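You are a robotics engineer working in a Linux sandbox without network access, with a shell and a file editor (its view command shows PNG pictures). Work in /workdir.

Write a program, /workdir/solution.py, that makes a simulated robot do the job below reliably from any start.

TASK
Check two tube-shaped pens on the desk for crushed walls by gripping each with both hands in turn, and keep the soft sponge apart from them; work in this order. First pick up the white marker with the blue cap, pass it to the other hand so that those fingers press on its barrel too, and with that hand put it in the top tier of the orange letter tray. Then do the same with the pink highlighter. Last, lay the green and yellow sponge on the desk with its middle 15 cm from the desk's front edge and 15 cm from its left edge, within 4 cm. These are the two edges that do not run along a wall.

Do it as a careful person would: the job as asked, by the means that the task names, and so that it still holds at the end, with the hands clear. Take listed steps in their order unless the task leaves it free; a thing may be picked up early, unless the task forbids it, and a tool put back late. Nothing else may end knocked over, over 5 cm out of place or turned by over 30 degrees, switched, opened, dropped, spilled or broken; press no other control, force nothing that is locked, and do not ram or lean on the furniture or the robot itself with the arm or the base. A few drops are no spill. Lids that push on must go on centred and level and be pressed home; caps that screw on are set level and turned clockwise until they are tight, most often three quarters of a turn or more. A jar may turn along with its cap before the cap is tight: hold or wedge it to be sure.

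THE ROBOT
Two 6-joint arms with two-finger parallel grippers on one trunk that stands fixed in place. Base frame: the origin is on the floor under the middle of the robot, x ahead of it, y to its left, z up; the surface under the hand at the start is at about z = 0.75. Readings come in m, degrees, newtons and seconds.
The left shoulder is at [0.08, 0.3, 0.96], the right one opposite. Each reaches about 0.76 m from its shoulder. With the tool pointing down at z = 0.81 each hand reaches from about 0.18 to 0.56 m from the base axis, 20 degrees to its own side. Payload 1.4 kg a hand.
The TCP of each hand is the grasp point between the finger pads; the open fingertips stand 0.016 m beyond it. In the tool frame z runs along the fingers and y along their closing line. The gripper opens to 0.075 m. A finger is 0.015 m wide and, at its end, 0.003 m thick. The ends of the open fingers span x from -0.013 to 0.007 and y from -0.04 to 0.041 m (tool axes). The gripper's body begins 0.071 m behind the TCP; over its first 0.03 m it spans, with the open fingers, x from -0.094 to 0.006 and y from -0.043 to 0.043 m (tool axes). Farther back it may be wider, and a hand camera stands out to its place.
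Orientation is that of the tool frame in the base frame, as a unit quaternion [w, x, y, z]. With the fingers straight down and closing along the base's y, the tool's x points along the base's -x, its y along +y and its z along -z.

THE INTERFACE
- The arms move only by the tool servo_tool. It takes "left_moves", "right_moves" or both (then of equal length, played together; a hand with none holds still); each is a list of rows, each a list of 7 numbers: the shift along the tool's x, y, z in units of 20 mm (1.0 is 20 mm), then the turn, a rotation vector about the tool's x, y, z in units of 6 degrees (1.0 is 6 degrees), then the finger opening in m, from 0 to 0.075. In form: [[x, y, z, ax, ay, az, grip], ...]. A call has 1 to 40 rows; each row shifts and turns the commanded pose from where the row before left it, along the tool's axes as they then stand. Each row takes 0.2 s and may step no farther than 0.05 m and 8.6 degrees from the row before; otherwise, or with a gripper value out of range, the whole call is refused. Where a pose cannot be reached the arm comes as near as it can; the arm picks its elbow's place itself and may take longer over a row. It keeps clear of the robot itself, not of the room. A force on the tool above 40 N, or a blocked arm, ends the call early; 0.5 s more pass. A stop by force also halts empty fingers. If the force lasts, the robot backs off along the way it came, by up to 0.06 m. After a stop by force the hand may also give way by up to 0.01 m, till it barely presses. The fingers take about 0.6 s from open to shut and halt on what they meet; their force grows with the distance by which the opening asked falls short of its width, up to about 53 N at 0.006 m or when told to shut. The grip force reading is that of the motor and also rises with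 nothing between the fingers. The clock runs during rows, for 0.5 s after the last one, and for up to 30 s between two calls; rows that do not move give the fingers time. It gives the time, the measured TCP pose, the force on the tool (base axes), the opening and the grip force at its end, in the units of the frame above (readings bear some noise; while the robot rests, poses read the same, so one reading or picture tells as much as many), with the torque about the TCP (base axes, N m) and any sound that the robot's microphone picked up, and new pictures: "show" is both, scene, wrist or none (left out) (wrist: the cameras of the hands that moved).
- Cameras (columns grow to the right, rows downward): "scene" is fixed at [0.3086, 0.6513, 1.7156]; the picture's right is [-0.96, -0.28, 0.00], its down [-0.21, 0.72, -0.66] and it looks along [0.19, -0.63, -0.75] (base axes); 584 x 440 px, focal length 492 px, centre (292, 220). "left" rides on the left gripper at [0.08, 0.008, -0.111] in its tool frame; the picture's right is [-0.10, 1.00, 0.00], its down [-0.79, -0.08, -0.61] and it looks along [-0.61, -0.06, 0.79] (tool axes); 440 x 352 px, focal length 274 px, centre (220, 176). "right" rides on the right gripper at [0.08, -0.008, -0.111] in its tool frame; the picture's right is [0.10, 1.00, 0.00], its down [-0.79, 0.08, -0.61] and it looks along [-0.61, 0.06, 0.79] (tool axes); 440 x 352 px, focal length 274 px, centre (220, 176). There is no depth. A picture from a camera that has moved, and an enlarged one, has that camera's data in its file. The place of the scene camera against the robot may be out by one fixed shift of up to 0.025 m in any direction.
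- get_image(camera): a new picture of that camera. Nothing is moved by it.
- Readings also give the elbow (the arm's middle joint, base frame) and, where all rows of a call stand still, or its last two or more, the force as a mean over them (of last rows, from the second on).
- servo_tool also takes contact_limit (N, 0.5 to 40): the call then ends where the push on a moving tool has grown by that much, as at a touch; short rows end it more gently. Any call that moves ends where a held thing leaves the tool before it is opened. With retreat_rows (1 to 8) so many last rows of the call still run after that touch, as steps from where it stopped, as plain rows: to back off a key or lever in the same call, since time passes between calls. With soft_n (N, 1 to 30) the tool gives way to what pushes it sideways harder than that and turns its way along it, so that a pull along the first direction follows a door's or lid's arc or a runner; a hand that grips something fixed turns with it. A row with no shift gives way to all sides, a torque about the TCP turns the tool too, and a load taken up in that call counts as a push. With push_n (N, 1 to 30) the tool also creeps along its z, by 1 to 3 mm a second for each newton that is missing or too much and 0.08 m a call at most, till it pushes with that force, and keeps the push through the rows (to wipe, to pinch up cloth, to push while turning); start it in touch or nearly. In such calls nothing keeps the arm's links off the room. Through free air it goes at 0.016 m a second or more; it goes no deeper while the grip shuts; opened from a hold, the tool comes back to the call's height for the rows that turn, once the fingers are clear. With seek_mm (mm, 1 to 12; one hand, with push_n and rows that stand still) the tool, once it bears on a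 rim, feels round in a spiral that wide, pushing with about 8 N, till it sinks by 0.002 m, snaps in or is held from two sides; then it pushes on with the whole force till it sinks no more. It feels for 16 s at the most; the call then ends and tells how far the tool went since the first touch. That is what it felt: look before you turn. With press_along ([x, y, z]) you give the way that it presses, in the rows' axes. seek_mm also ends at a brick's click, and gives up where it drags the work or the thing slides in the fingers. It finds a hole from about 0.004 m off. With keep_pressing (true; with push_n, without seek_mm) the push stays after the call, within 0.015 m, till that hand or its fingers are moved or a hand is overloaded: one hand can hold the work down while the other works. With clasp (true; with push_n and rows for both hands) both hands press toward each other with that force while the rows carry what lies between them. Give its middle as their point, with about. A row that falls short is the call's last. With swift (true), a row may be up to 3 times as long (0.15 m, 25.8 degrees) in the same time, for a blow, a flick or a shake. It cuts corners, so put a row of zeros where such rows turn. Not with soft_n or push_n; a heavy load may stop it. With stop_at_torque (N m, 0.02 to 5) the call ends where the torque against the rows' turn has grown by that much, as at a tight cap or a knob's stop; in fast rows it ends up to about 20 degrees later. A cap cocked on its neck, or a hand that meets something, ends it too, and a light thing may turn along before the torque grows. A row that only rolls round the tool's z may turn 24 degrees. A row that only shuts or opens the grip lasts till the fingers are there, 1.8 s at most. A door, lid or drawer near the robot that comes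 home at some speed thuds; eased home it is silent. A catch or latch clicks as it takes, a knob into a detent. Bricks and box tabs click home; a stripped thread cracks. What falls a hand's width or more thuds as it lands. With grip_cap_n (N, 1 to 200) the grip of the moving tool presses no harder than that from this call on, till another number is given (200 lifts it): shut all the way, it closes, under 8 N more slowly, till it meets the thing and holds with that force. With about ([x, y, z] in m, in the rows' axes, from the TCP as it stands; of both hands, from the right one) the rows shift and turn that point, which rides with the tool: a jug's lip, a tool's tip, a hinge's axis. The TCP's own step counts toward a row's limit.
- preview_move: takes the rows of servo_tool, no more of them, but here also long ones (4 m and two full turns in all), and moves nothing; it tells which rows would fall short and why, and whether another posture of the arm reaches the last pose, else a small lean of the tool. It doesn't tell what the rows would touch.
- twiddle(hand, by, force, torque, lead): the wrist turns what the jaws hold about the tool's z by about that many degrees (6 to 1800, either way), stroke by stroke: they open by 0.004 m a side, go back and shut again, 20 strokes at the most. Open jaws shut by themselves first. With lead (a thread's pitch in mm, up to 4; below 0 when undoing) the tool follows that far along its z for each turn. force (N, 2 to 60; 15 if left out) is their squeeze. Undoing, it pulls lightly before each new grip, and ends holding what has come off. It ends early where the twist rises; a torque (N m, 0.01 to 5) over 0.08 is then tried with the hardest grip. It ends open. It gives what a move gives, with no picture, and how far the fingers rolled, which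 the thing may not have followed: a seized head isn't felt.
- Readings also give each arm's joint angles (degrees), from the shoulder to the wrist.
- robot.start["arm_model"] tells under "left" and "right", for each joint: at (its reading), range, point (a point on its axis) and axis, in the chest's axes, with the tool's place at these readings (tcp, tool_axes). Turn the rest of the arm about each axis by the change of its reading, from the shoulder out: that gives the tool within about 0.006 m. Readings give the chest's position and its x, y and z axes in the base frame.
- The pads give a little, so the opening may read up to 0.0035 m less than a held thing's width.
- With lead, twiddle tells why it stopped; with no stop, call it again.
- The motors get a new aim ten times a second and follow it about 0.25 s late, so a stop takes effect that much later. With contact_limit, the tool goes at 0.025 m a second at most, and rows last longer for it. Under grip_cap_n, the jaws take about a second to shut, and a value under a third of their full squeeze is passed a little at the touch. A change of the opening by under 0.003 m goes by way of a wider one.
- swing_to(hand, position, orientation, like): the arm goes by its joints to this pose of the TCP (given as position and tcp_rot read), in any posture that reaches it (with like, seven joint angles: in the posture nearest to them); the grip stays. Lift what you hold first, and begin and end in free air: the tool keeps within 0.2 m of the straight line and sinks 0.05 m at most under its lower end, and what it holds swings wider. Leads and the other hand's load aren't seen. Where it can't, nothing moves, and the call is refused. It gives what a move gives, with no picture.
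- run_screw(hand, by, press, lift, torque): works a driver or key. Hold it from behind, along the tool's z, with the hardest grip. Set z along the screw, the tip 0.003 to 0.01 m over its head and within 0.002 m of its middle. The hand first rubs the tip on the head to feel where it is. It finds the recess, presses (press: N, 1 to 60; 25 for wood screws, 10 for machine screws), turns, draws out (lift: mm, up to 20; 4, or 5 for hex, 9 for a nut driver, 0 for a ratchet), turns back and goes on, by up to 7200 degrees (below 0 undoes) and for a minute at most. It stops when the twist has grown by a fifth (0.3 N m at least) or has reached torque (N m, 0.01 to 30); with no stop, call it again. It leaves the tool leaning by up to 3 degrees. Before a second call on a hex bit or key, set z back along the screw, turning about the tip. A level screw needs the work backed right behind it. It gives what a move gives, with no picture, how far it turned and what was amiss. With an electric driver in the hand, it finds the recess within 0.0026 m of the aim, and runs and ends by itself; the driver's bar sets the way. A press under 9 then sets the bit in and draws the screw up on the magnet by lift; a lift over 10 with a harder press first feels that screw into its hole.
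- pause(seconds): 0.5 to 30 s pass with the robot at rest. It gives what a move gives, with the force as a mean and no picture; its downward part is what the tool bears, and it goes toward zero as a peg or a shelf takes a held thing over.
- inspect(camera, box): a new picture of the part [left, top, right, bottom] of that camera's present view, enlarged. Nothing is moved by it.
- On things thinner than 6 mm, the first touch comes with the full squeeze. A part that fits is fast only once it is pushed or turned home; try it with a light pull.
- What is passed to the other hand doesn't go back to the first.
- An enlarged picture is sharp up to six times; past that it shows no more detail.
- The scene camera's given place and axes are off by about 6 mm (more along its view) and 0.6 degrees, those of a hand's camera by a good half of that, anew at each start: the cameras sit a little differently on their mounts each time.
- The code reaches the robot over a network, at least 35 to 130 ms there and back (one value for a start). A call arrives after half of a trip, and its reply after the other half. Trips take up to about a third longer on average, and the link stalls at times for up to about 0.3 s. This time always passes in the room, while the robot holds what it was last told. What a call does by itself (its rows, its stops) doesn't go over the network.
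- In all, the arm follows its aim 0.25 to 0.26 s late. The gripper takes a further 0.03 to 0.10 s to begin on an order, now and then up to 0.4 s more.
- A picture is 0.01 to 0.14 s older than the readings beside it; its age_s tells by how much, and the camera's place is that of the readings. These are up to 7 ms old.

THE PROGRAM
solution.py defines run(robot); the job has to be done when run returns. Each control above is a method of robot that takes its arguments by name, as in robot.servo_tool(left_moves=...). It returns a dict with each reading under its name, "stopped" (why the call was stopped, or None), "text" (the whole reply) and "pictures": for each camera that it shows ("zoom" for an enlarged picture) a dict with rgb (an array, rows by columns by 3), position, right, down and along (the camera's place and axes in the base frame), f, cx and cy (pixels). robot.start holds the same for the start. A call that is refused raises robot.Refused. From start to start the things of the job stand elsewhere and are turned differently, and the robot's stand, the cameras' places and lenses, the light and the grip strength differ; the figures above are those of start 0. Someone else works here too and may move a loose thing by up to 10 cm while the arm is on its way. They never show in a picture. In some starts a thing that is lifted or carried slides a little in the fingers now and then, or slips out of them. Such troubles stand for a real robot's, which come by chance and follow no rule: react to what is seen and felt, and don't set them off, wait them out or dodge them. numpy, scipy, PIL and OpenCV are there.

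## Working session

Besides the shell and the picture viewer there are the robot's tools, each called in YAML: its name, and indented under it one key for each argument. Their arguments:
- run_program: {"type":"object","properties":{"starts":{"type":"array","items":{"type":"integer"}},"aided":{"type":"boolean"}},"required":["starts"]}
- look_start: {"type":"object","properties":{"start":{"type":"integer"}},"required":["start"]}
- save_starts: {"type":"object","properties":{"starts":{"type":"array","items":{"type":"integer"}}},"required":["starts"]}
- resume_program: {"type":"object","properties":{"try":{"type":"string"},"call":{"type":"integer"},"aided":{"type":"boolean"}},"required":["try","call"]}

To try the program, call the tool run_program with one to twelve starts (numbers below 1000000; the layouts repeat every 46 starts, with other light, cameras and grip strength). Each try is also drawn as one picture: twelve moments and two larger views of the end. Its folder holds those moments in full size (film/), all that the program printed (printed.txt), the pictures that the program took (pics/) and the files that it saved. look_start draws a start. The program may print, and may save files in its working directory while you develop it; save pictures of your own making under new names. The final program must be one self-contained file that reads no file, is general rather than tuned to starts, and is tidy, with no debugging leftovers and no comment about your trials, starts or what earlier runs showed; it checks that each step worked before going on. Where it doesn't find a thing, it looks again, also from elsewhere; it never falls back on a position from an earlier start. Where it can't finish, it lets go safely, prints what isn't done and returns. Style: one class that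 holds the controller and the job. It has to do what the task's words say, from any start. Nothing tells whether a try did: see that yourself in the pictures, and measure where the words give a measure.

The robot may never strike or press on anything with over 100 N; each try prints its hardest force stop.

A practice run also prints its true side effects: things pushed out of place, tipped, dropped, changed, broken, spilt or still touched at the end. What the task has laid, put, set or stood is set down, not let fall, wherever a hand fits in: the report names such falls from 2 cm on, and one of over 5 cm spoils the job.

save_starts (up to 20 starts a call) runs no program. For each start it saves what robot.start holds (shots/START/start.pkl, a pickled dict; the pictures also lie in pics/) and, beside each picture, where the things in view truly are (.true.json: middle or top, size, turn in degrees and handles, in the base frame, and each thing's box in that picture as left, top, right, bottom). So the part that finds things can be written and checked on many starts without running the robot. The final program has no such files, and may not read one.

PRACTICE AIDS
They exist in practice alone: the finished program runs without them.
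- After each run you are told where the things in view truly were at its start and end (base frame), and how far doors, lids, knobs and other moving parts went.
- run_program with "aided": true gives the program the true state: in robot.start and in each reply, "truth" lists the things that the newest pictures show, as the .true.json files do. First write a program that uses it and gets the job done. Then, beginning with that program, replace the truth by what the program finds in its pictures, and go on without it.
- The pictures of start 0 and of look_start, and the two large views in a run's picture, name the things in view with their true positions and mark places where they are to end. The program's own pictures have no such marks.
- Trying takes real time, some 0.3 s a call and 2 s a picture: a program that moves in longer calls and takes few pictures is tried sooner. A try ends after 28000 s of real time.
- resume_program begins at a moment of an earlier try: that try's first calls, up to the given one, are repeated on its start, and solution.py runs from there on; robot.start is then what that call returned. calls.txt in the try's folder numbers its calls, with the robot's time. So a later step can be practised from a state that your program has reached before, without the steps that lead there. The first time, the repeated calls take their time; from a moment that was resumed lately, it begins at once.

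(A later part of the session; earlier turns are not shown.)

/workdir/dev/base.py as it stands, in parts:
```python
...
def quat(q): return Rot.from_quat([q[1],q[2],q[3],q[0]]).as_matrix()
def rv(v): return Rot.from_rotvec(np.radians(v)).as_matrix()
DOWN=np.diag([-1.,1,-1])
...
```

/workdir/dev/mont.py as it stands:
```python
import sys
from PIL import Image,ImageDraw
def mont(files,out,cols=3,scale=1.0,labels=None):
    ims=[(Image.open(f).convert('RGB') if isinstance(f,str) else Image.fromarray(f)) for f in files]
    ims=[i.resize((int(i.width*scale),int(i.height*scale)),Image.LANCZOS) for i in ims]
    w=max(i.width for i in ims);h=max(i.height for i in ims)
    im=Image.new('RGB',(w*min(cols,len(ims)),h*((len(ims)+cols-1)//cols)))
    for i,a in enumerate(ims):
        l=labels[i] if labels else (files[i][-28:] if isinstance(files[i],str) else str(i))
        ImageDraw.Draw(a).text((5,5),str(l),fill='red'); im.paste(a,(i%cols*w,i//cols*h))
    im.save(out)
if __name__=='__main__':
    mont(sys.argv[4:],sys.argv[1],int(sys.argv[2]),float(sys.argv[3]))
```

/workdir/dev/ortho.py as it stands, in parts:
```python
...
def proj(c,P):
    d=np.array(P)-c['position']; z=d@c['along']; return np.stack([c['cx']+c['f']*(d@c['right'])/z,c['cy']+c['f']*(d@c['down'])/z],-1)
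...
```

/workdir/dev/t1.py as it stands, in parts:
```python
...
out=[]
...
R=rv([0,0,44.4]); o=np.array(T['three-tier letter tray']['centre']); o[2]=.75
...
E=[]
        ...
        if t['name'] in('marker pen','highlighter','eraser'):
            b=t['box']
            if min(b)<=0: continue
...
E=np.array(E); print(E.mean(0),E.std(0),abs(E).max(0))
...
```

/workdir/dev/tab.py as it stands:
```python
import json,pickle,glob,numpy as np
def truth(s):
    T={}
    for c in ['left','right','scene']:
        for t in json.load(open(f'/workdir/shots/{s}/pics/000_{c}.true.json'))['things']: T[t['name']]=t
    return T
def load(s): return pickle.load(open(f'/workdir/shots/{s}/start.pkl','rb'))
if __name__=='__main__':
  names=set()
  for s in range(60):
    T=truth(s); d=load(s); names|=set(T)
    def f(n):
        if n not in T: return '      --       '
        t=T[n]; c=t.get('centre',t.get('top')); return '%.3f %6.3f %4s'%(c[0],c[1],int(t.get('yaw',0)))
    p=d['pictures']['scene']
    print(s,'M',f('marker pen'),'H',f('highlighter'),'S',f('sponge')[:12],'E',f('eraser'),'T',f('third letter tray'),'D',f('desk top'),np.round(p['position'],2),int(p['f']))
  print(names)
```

View /workdir/v/a.png

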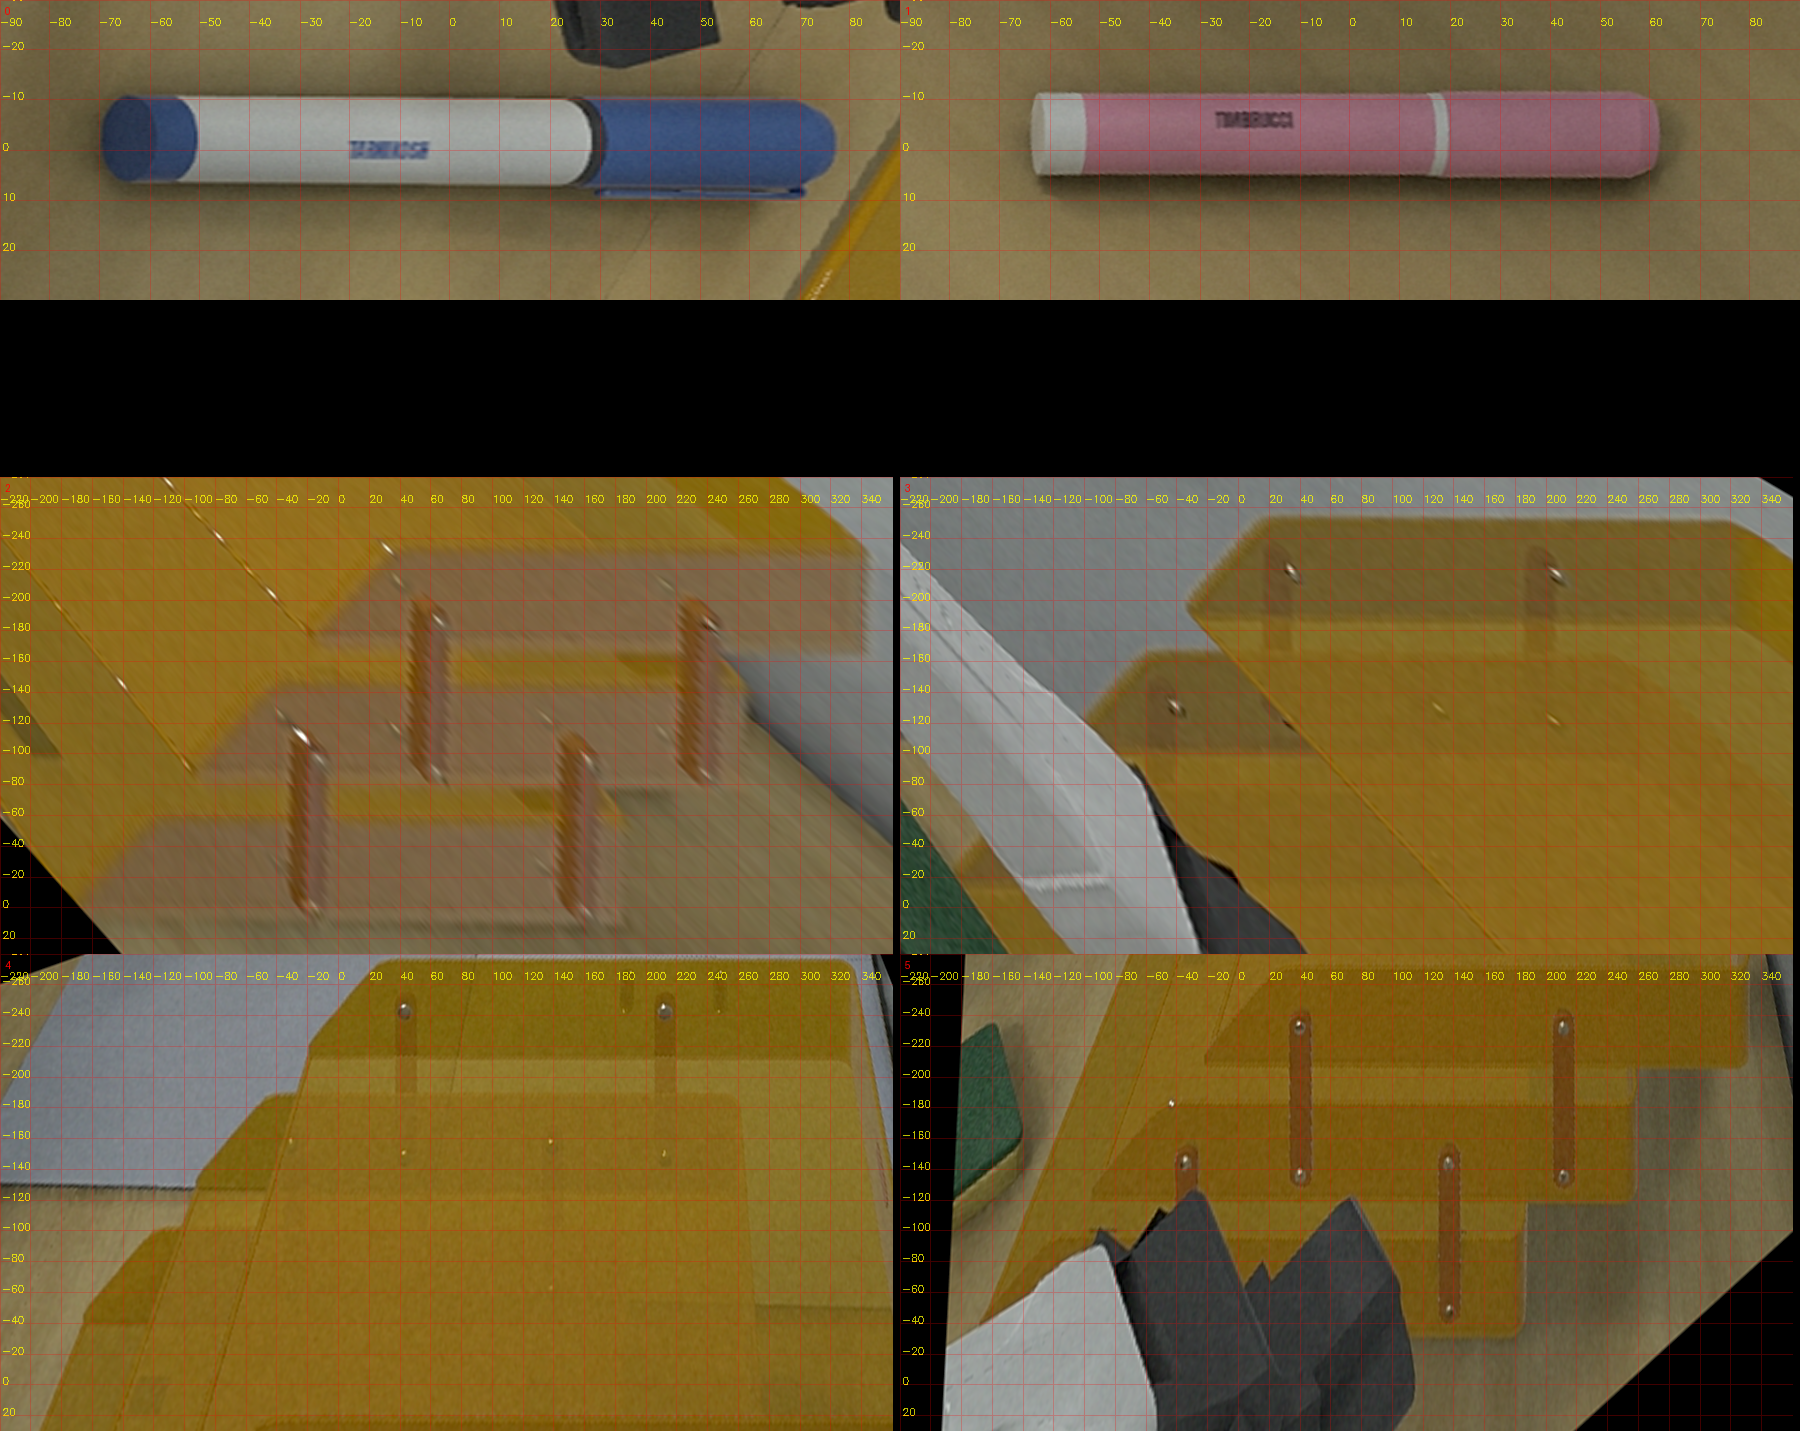

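```bash
cd /workdir; sed -i "s/            b=t\['box'\]/            b=t.get('box',[0])/" dev/t1.py; python3 dev/t1.py
cat > dev/geo.py <<'E'
import sys; sys.path.insert(0,'/workdir/dev')
import numpy as np
from base import *
from tab import *
def ik(side,p,R):
    p=np.asarray(p,float); W=p+R@np.array([-.0436,0,-.1665]); d=W-[.06,.3*side,.96]
    q1=np.arctan2(d[...,1],d[...,0]); o=np.zeros_like(q1); e=np.stack([np.cos(q1),np.sin(q1),o],-1); n=np.stack([-np.sin(q1),np.cos(q1),o],-1)
    z=R[...,2]; ze=(z*e).sum(-1); zn=(z*n).sum(-1); a=np.pi-np.arctan2(ze,-z[...,2])
    q5=np.arcsin(np.clip(zn,-1,1)); a5=e*np.cos(a)[...,None]-np.array([0,0,1])*np.sin(a)[...,None]
    q6=np.arctan2(-(R[...,1]*a5).sum(-1),(R[...,0]*a5).sum(-1))
    r=np.hypot(d[...,0],d[...,1])-.02-.074*np.sin(a); h=d[...,2]-.074*np.cos(a); D=np.hypot(r,h); A,B=.264,.2523
    g=np.arccos(np.clip((D*D-A*A-B*B)/(2*A*B),-1,1)); q2=np.arctan2(r,h)-np.arctan2(B*np.sin(g),A+B*np.cos(g))
    return np.degrees(np.stack([q1,q2,g,a-q2-g,q5,q6],-1))
LO=np.array([-140,-85,0,-88,-88,-118]);HI=np.array([140,118,161,88,88,118])
def margin(q): return np.minimum(q-LO,HI-q)
def hand_pts(w):
    P=[]
    for z,x0,t in[(16,-4,3),(6,-12,5),(-6,-22,8),(-18,-33,13),(-31,-44,20),(-42,-59,27),(-50,-93,27),(-62,-93,27)]:
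        for x in np.linspace(x0,7,int((7-x0)/12)+2):
            for s in(-1,1):
                P.append([x,s*(w*500+t),z])
                if t>10: P.append([x,s*(w*500+3),z])
    for z in(-64,-84):
        for x in np.linspace(-94,6,9):
            for y in np.linspace(-43,43,8): P.append([x,y,z])
    for z in np.arange(-95,-200,-15):
        for a in np.arange(12)*np.pi/6: P.append([-44+29*np.cos(a),29*np.sin(a),z])
    for x in np.arange(-10,80,10):
        for y in(-2,10): P+=[[x,y,-116],[x,y,-124]]
    for y in(-3,19): P+=[[73,y,-120],[103,y,-120],[88,y,-105],[88,y,-135]]
    return np.array(P)/1e3
def box(P,c,h):
    d=np.abs(P-c)-h; return np.linalg.norm(np.maximum(d,0),axis=-1)+np.minimum(d.max(-1),0)
def walls(P):
    Q=P.copy(); Q[...,1]=abs(Q[...,1]); out=[]
    for k in(0,1):
        S=Q+[.075*k,0,.089*k]
        ramp=((S[...,2]-.006)*.05-(S[...,0]+.176)*.058)/.0766
        out.append(np.maximum(box(S,[0,.126,.03],[.176,.003,.033]),ramp))
    out.append(box(S,[0,0,0],[.176,.126,.003]))
    return np.min(out,0)
if __name__=='__main__':
    L=pickle.load(open('runs/005_start0/log.pkl','rb'))
    for n,k,r in L[-4:]: print(np.round(ik(-1,r['right_position'],quat(r['right_tcp_rot'])),1),r['right_joint angles'])
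    H=hand_pts(.035)
    for s in[20,13,38,3,0,24,34]:
        t=truth(s)['third letter tray']; Rt=rv([0,0,t['yaw']+90]); o=np.array(t['top'])
        for near in(.022,.068):
          row=[]
          for th in(0,15,25,35,45,55):
            best=(-1,)
            U,V=np.meshgrid(np.arange(-.17,.1,.01),np.arange(-.05,.11,.01)); C=np.stack([U.ravel(),V.ravel(),U.ravel()*0],1)
            for yaw in range(-90,31,10):
              for roll in range(-40,41,10):
                for up in(0,6):
                  Rp=rv([0,0,yaw])@rv([0,-up,0]); R=Rp@rv([roll,0,0])@rv([0,-th,0])@DOWN
                  G=(H-[-.002,0,.008])@R.T; E=np.array([-near*Rp[:,0],(.135-near)*Rp[:,0]])
                  z=max(.009-E[0,2],-G[:12,2].min())
                  if z+E[:,2].mean()-.009>.012: continue
                  Cc=C+[0,0,z]; e=Cc[:,None]+E
                  m=np.minimum((e[...,0]+.176).min(1)-.015,(.123-abs(e[...,1])).min(1)-.009)
                  p=(Cc-R@[-.002,0,.008])@Rt.T+o
                  ok=np.ones(len(C),bool)
                  for dz in(0,.03):
                    mg=margin(ik(1,p+[0,0,dz],Rt@R)); ok&=(mg.min(1)>4)&(mg[:,2]>20)
                  ok&=m>best[0]
                  if not ok.any(): continue
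                  X=Cc[ok][:,None]+G; m=np.minimum(m[ok],walls(X).min(1)); m=np.minimum(m,box(X[:,H[:,2]<-.04],[0,0,-.001],[.176,.126,.002]).min(1)+.008); i=m.argmax()
                  if m[i]>best[0]: best=(m[i],*Cc[ok][i][:2],yaw,roll,up)
            row.append('%d:[%d|%d %d y%d r%d u%d]'%(th,best[0]*1e3,best[1]*100,best[2]*100,*best[3:]) if len(best)>1 else '%d:-'%th)
          print(s,near,*row,flush=True)
E
time python3 dev/geo.py
```

```text
[-1.31816418 -6.20594768] [11.29832514 10.49206437] [28.59615578 26.29159078]
{0.75} {0.934}
{(0.135, 0.02, 0.018)} {(0.122, 0.017, 0.017)} {0.782}
[ 23.8  -6.1 123.9   4.7  17.9 -10.3] [23.9, -6.0, 0.0, 137.5, -8.9, 72.2, -10.3]
[ 14.1   6.6 104.4  34.   51.9 -48. ] [14.2, 6.5, 0.0, 118.3, 20.0, 38.1, -47.8]
[30.2 38.6 56.6 84.3  0.2  0.2] [30.2, 38.8, 0.0, 70.2, 70.6, 89.7, 0.2]
[ 2.000e-01  1.110e+01  1.099e+02  5.950e+01 -1.000e-01  6.000e-01] [0.2, 11.3, 0.0, 123.6, 45.8, 90.0, 0.5]
20 0.022 0:[-2|-13 6 y30 r-40 u0] 15:[0|-12 10 y-10 r-40 u0] 25:[0|-13 10 y-10 r-30 u0] 35:[10|-15 8 y-90 r30 u0] 45:[21|-13 4 y-90 r30 u0] 55:[23|-12 3 y-70 r30 u0]
20 0.068 0:[-7|-10 8 y30 r-40 u6] 15:[-1|-8 10 y10 r-40 u0] 25:[-15|-10 10 y-10 r-30 u6] 35:[0|-8 9 y-20 r-30 u6] 45:[19|-13 2 y-90 r30 u6] 55:[20|-10 3 y-70 r30 u0]
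13 0.022 0:[-2|-13 6 y30 r-40 u0] 15:[0|-13 5 y30 r-40 u0] 25:[1|-15 9 y-90 r30 u0] 35:[21|-13 5 y-90 r30 u0] 45:[30|-11 4 y-70 r30 u0] 55:[30|-10 0 y-30 r-10 u6]
13 0.068 0:[-7|-10 8 y30 r-40 u6] 15:[-2|-8 9 y20 r-40 u0] 25:[-5|-9 10 y10 r-30 u6] 35:[16|-13 3 y-90 r30 u6] 45:[20|-13 2 y-90 r30 u0] 55:[21|-8 4 y-50 r30 u0]
38 0.022 0:[-1|-13 5 y30 r-40 u0] 15:[0|-13 5 y30 r-40 u0] 25:[0|-12 10 y-10 r-30 u0] 35:[21|-13 6 y-90 r30 u0] 45:[27|-12 3 y-80 r30 u0] 55:[27|-10 1 y-30 r-10 u6]
38 0.068 0:[-7|-10 8 y30 r-40 u6] 15:[-1|-8 10 y10 r-40 u0] 25:[-2|-8 10 y0 r-30 u6] 35:[10|-15 3 y-90 r30 u6] 45:[20|-13 2 y-90 r30 u0] 55:[21|-7 1 y-30 r-20 u6]
3 0.022 0:[-1|-13 5 y30 r-40 u0] 15:[0|-13 5 y30 r-40 u0] 25:[0|-16 9 y-90 r30 u0] 35:[21|-13 6 y-90 r30 u0] 45:[27|-12 3 y-80 r30 u0] 55:[27|-10 1 y-30 r-10 u6]
3 0.068 0:[-2|-9 8 y30 r-40 u6] 15:[-1|-8 10 y10 r-40 u0] 25:[0|-8 10 y-10 r-30 u6] 35:[16|-13 3 y-90 r30 u6] 45:[20|-13 2 y-90 r30 u0] 55:[21|-7 1 y-30 r-20 u6]
0 0.022 0:[0|-12 9 y0 r-40 u0] 15:[0|-13 5 y30 r-40 u0] 25:[0|-12 10 y-10 r-30 u0] 35:[15|-13 7 y-90 r30 u0] 45:[27|-12 4 y-80 r30 u0] 55:[26|-11 3 y-60 r30 u0]
0 0.068 0:[-1|-8 9 y20 r-40 u6] 15:[0|-8 9 y-10 r-40 u0] 25:[0|-8 10 y-10 r-30 u0] 35:[6|-15 4 y-90 r30 u6] 45:[19|-13 2 y-90 r30 u6] 55:[21|-7 1 y-30 r-20 u6]
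24 0.022 0:[53|-7 -4 y10 r-20 u0] 15:[61|-6 0 y-10 r0 u6] 25:[59|-7 0 y-20 r0 u0] 35:[54|-7 -1 y-10 r0 u0] 45:[48|-8 -3 y-10 r0 u0] 55:[40|-9 0 y-30 r0 u0]
24 0.068 0:[53|-3 -4 y10 r-20 u6] 15:[58|-2 -3 y-10 r-10 u6] 25:[61|-2 0 y-10 r0 u6] 35:[54|-2 -1 y-10 r0 u0] 45:[42|-4 -1 y0 r10 u0] 55:[34|-5 -1 y10 r10 u0]
34 0.022 0:[45|-8 -1 y10 r-30 u0] 15:[43|-8 0 y-20 r-30 u0] 25:[41|-9 0 y-30 r-20 u0] 35:[45|-8 0 y-30 r-10 u6] 45:[43|-8 0 y-30 r-10 u0] 55:[40|-9 0 y-30 r0 u0]
34 0.068 0:[42|-4 0 y10 r-30 u6] 15:[43|-4 0 y-10 r-30 u0] 25:[44|-4 0 y-10 r-20 u6] 35:[43|-4 0 y-10 r-20 u0] 45:[37|-4 2 y-10 r-10 u0] 55:[31|-5 1 y-10 r-10 u0]
real	0m54.927s
user	0m48.294s
sys	0m6.802s
```

```bash
cd /workdir; cat > dev/t2.py <<'E'
from ortho import *
from tab import *
from geo import ik
np.set_printoptions(precision=2,suppress=True,linewidth=200)
def chroma(rgb):
    l=np.log(cv2.GaussianBlur(rgb.astype(np.float32),(0,0),.8)+5); return np.stack([l[...,0]-l[...,1],l[...,2]-l[...,1],np.exp(l.max(-1))-5],-1)
S={}
for s in range(60):
    d=load(s); T=truth(s); c=d['pictures']['scene']; C=chroma(c['rgb'])
    m=(abs(C[...,0])<.4)&(abs(C[...,1])<.25)&(C[...,2]>60); w=np.median(C[m],0); S.setdefault('cast',[]).append(w)
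    def add(n,P):
        u=proj(c,P)+off; x,y=int(u[0]),int(u[1])
        if 0<=x<584 and 0<=y<440: S.setdefault(n,[]).append([*(C[y,x,:2]-w[:2]),C[y,x,2]/w[2]])
    tt={t['name']:t for t in json.load(open(f'shots/{s}/pics/000_scene.true.json'))['things']}
    for n,parts in[('marker pen',{'cap':.045,'barrel':-.035}),('highlighter',{'pink':.04}),('sponge',{'green':0}),('eraser',{'er':-.01})]:
        t=tt.get(n)
        if not t or 'box' not in t: continue
        b=t['box']; off=np.array([b[0]+b[2],b[1]+b[3]])/2-proj(c,t['centre'])
        for k,o in parts.items(): add(k,np.array(t['centre'])+o*rv([0,0,t.get('yaw',0)])[:,0]+[0,0,.016*(n=='sponge')])
        if n=='marker pen': add('wood',np.array(t['centre'])+.03*rv([0,0,t['yaw']])[:,1])
    t=T['third letter tray']; R=rv([0,0,t['yaw']+90]); add('tray',np.array(t['top'])); add('trayback',t['top']+R@[.16,0,.03]); add('trayfront',t['top']+R@[-.3,0,-.18])
    for h in('left','right'):
        C=chroma(d['pictures'][h]['rgb']); g=np.median(C[325:,150:300].reshape(-1,3),0); S.setdefault('grip'+h,[]).append(g)
        if s not in(24,34):
            if h=='left': f=np.median(C[:100,100:300].reshape(-1,3),0); S.setdefault('floorL',[]).append(f); S.setdefault('floor-grip',[]).append(f-g)
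            else: f=np.median(C[:140].reshape(-1,3),0); S.setdefault('woodR',[]).append(f); S.setdefault('wood-grip',[]).append(f-g)
for k,v in S.items(): print('%-10s'%k,*[np.percentile(np.array(v)[:,i],[0,10,50,90,100]) for i in range(3)])
for run in['005_start0','006_start26']:
  L=pickle.load(open(f'runs/{run}/log.pkl','rb')); r=L[0][2]; p,R=np.array(r['right_position']),quat(r['right_tcp_rot']); q0=ik(-1,p,R)
  for n,k,r in L:
    if n=='servo_tool':
        for row in k['right_moves']: p=p+R@row[:3]*.02; R=R@rv(np.array(row[3:6])*6)
        q=ik(-1,r['right_position'],quat(r['right_tcp_rot']))
        if abs(q-q0).max()>2: print(q.round(0),(q-q0).round(1),ik(-1,p,R)-q)
        q0=q
E
python3 dev/t2.py
```

```text
cast       [-0.14 -0.07 -0.04  0.01  0.11] [-0.1  -0.04 -0.01  0.03  0.06] [ 81.65 102.19 115.66 128.13 156.57]
cap        [-0.37 -0.32 -0.24 -0.12  0.17] [-0.27  0.34  0.45  0.49  0.53] [0.13 0.62 0.74 0.89 1.34]
barrel     [-0.01  0.    0.01  0.02  0.09] [-0.03 -0.02 -0.    0.02  0.06] [0.11 0.84 1.09 1.33 1.38]
wood       [0.02 0.14 0.16 0.17 0.19] [-0.44 -0.42 -0.37 -0.33  0.03] [0.26 0.68 0.86 0.95 1.04]
pink       [0.04 0.37 0.42 0.44 0.46] [-0.3   0.11  0.13  0.15  0.17] [0.25 0.73 0.94 1.2  1.3 ]
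green      [-0.6  -0.54 -0.47 -0.39 -0.05] [-0.42 -0.38 -0.33 -0.28 -0.02] [0.19 0.4  0.44 0.51 0.53]
er         [0.01 0.45 0.57 0.65 0.8 ] [-1.18 -0.81 -0.54 -0.34 -0.02] [0.26 0.51 0.95 1.11 1.16]
tray       [0.33 0.34 0.36 0.37 0.39] [-1.55 -1.49 -1.41 -1.33 -1.17] [0.79 0.89 0.96 1.13 1.23]
trayback   [0.23 0.24 0.26 0.31 0.33] [-2.13 -1.72 -1.16 -1.06 -0.62] [0.7  0.8  0.89 1.04 1.15]
trayfront  [-0.    0.05  0.29  0.3   0.34] [-1.38 -1.31 -1.24 -0.09  0.02] [0.1  0.38 0.87 1.02 1.25]
gripleft   [-0.13 -0.08 -0.03  0.02  0.06] [-0.09 -0.04  0.01  0.06  0.09] [25.67 28.85 38.11 44.19 53.47]
floorL     [-0.1  -0.06 -0.02  0.01  0.07] [-0.13 -0.09 -0.05 -0.    0.02] [ 82.82  93.44 104.8  126.33 137.63]
floor-grip [-0.    0.    0.01  0.02  0.03] [-0.07 -0.07 -0.06 -0.04 -0.04] [54.64 59.16 68.87 81.71 96.51]
gripright  [-0.18 -0.09 -0.03  0.04  0.07] [-0.09 -0.05  0.    0.06  0.1 ] [19.66 25.7  31.19 41.63 44.87]
woodR      [-0.    0.08  0.13  0.18  0.22] [-0.49 -0.46 -0.41 -0.35 -0.31] [ 92.97 103.02 113.18 136.16 150.1 ]
wood-grip  [0.14 0.15 0.16 0.17 0.18] [-0.43 -0.43 -0.41 -0.39 -0.38] [ 68.41  74.7   83.79  95.86 108.35]
[ -2.  48.  49.  82.   0. -61.] [ -1.9  21.5 -30.4   8.7  -0.2 -61.1] [-0.15  0.43 -0.01 -0.2  -0.28 -0.4 ]
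[ -2.  51.  55.  73.   0. -62.] [-0.   1.   6.5 -9.5  0.  -0. ] [-0.06  0.7   0.76 -0.49 -0.19 -0.31]
[ -2.  54.  58.  67.   0. -62.] [-0.   3.5  2.9 -6.   0.1 -0. ] [-0.03  0.61  0.65 -0.61 -0.26 -0.29]
[ -2.  50.  49.  82.   0. -62.] [ 0.  -4.9 -9.1 15.4 -0.1  0. ] [-0.05 -0.9  -0.06  0.01 -0.22 -0.3 ]
[-0. 27. 76. 77.  0. -0.] [  1.7 -22.3  26.5  -4.6   0.   61.2] [ 0.12 -0.81  0.47 -0.23 -0.23  0.35]
[-6. 23. 82. 76.  0. 54.] [-5.6 -4.3  6.3 -1.8 -0.  54. ] [-0.25 -0.76  0.27 -0.29 -0.22  0.42]
[  0.  -8. 127.  17.  -1.   0.] [  6.  -31.4  44.7 -58.4  -0.9 -53.2] [-0.28 -0.51  0.38 -0.57  0.65 -0.39]
[ 0. 18. 85. 31. -0.  0.] [ -0.2  26.9 -42.1  14.2   0.3  -0.2] [-0.07  0.48 -0.27  0.07  0.35 -0.17]
[-0. 42. 49. 44. -0.  0.] [ -0.1  23.2 -35.7  12.4   0.1  -0.1] [ 0.01  0.9  -0.92  0.3   0.29 -0.11]
[  0.  15. 121. -35.  -0.  -0.] [  0.1 -26.7  71.7 -78.6  -0.   -0.2] [-0.06 -0.7   0.67 -1.16  0.31  0.04]
[ 24.  -6. 124.   5.  18. -10.] [ 23.8 -21.1   2.9  39.5  18.2 -10.3] [ 0.28 -0.68 -0.67  0.57  0.12 -0.45]
[ 14.   7. 104.  34.  52. -48.] [ -9.7  12.7 -19.5  29.3  34.1 -37.6] [-0.1   0.01  0.04 -0.28  0.35 -0.32]
[30. 39. 57. 84.  0.  0.] [ 16.1  32.  -47.8  50.3 -51.7  48.2] [ 0.18  0.57 -0.39  0.25 -0.24  0.2 ]
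[  0.  11. 110.  60.  -0.   1.] [-30.  -27.5  53.3 -24.8  -0.4   0.4] [-0.23 -0.88  0.67 -0.36  0.11 -0.58]
[-0.  6. 92. 62. -1. -0.] [ -0.  -20.2  12.5 -11.5  -0.1   0.2] [-0.26 -0.58  0.48 -0.45  0.69 -0.37]
[ 21.  18. 124. -52. -35. -47.] [  21.5   11.2   32.3 -114.2  -34.2  -47.3] [ 0.13  0.51  0.48 -0.84  0.05 -0.42]
[ 12.  12. 132. -54. -25.  42.] [-9.3 -5.7  7.2 -1.3  9.1 89.7] [-0.4   0.24  0.37 -0.75  0.68  0.27]
```

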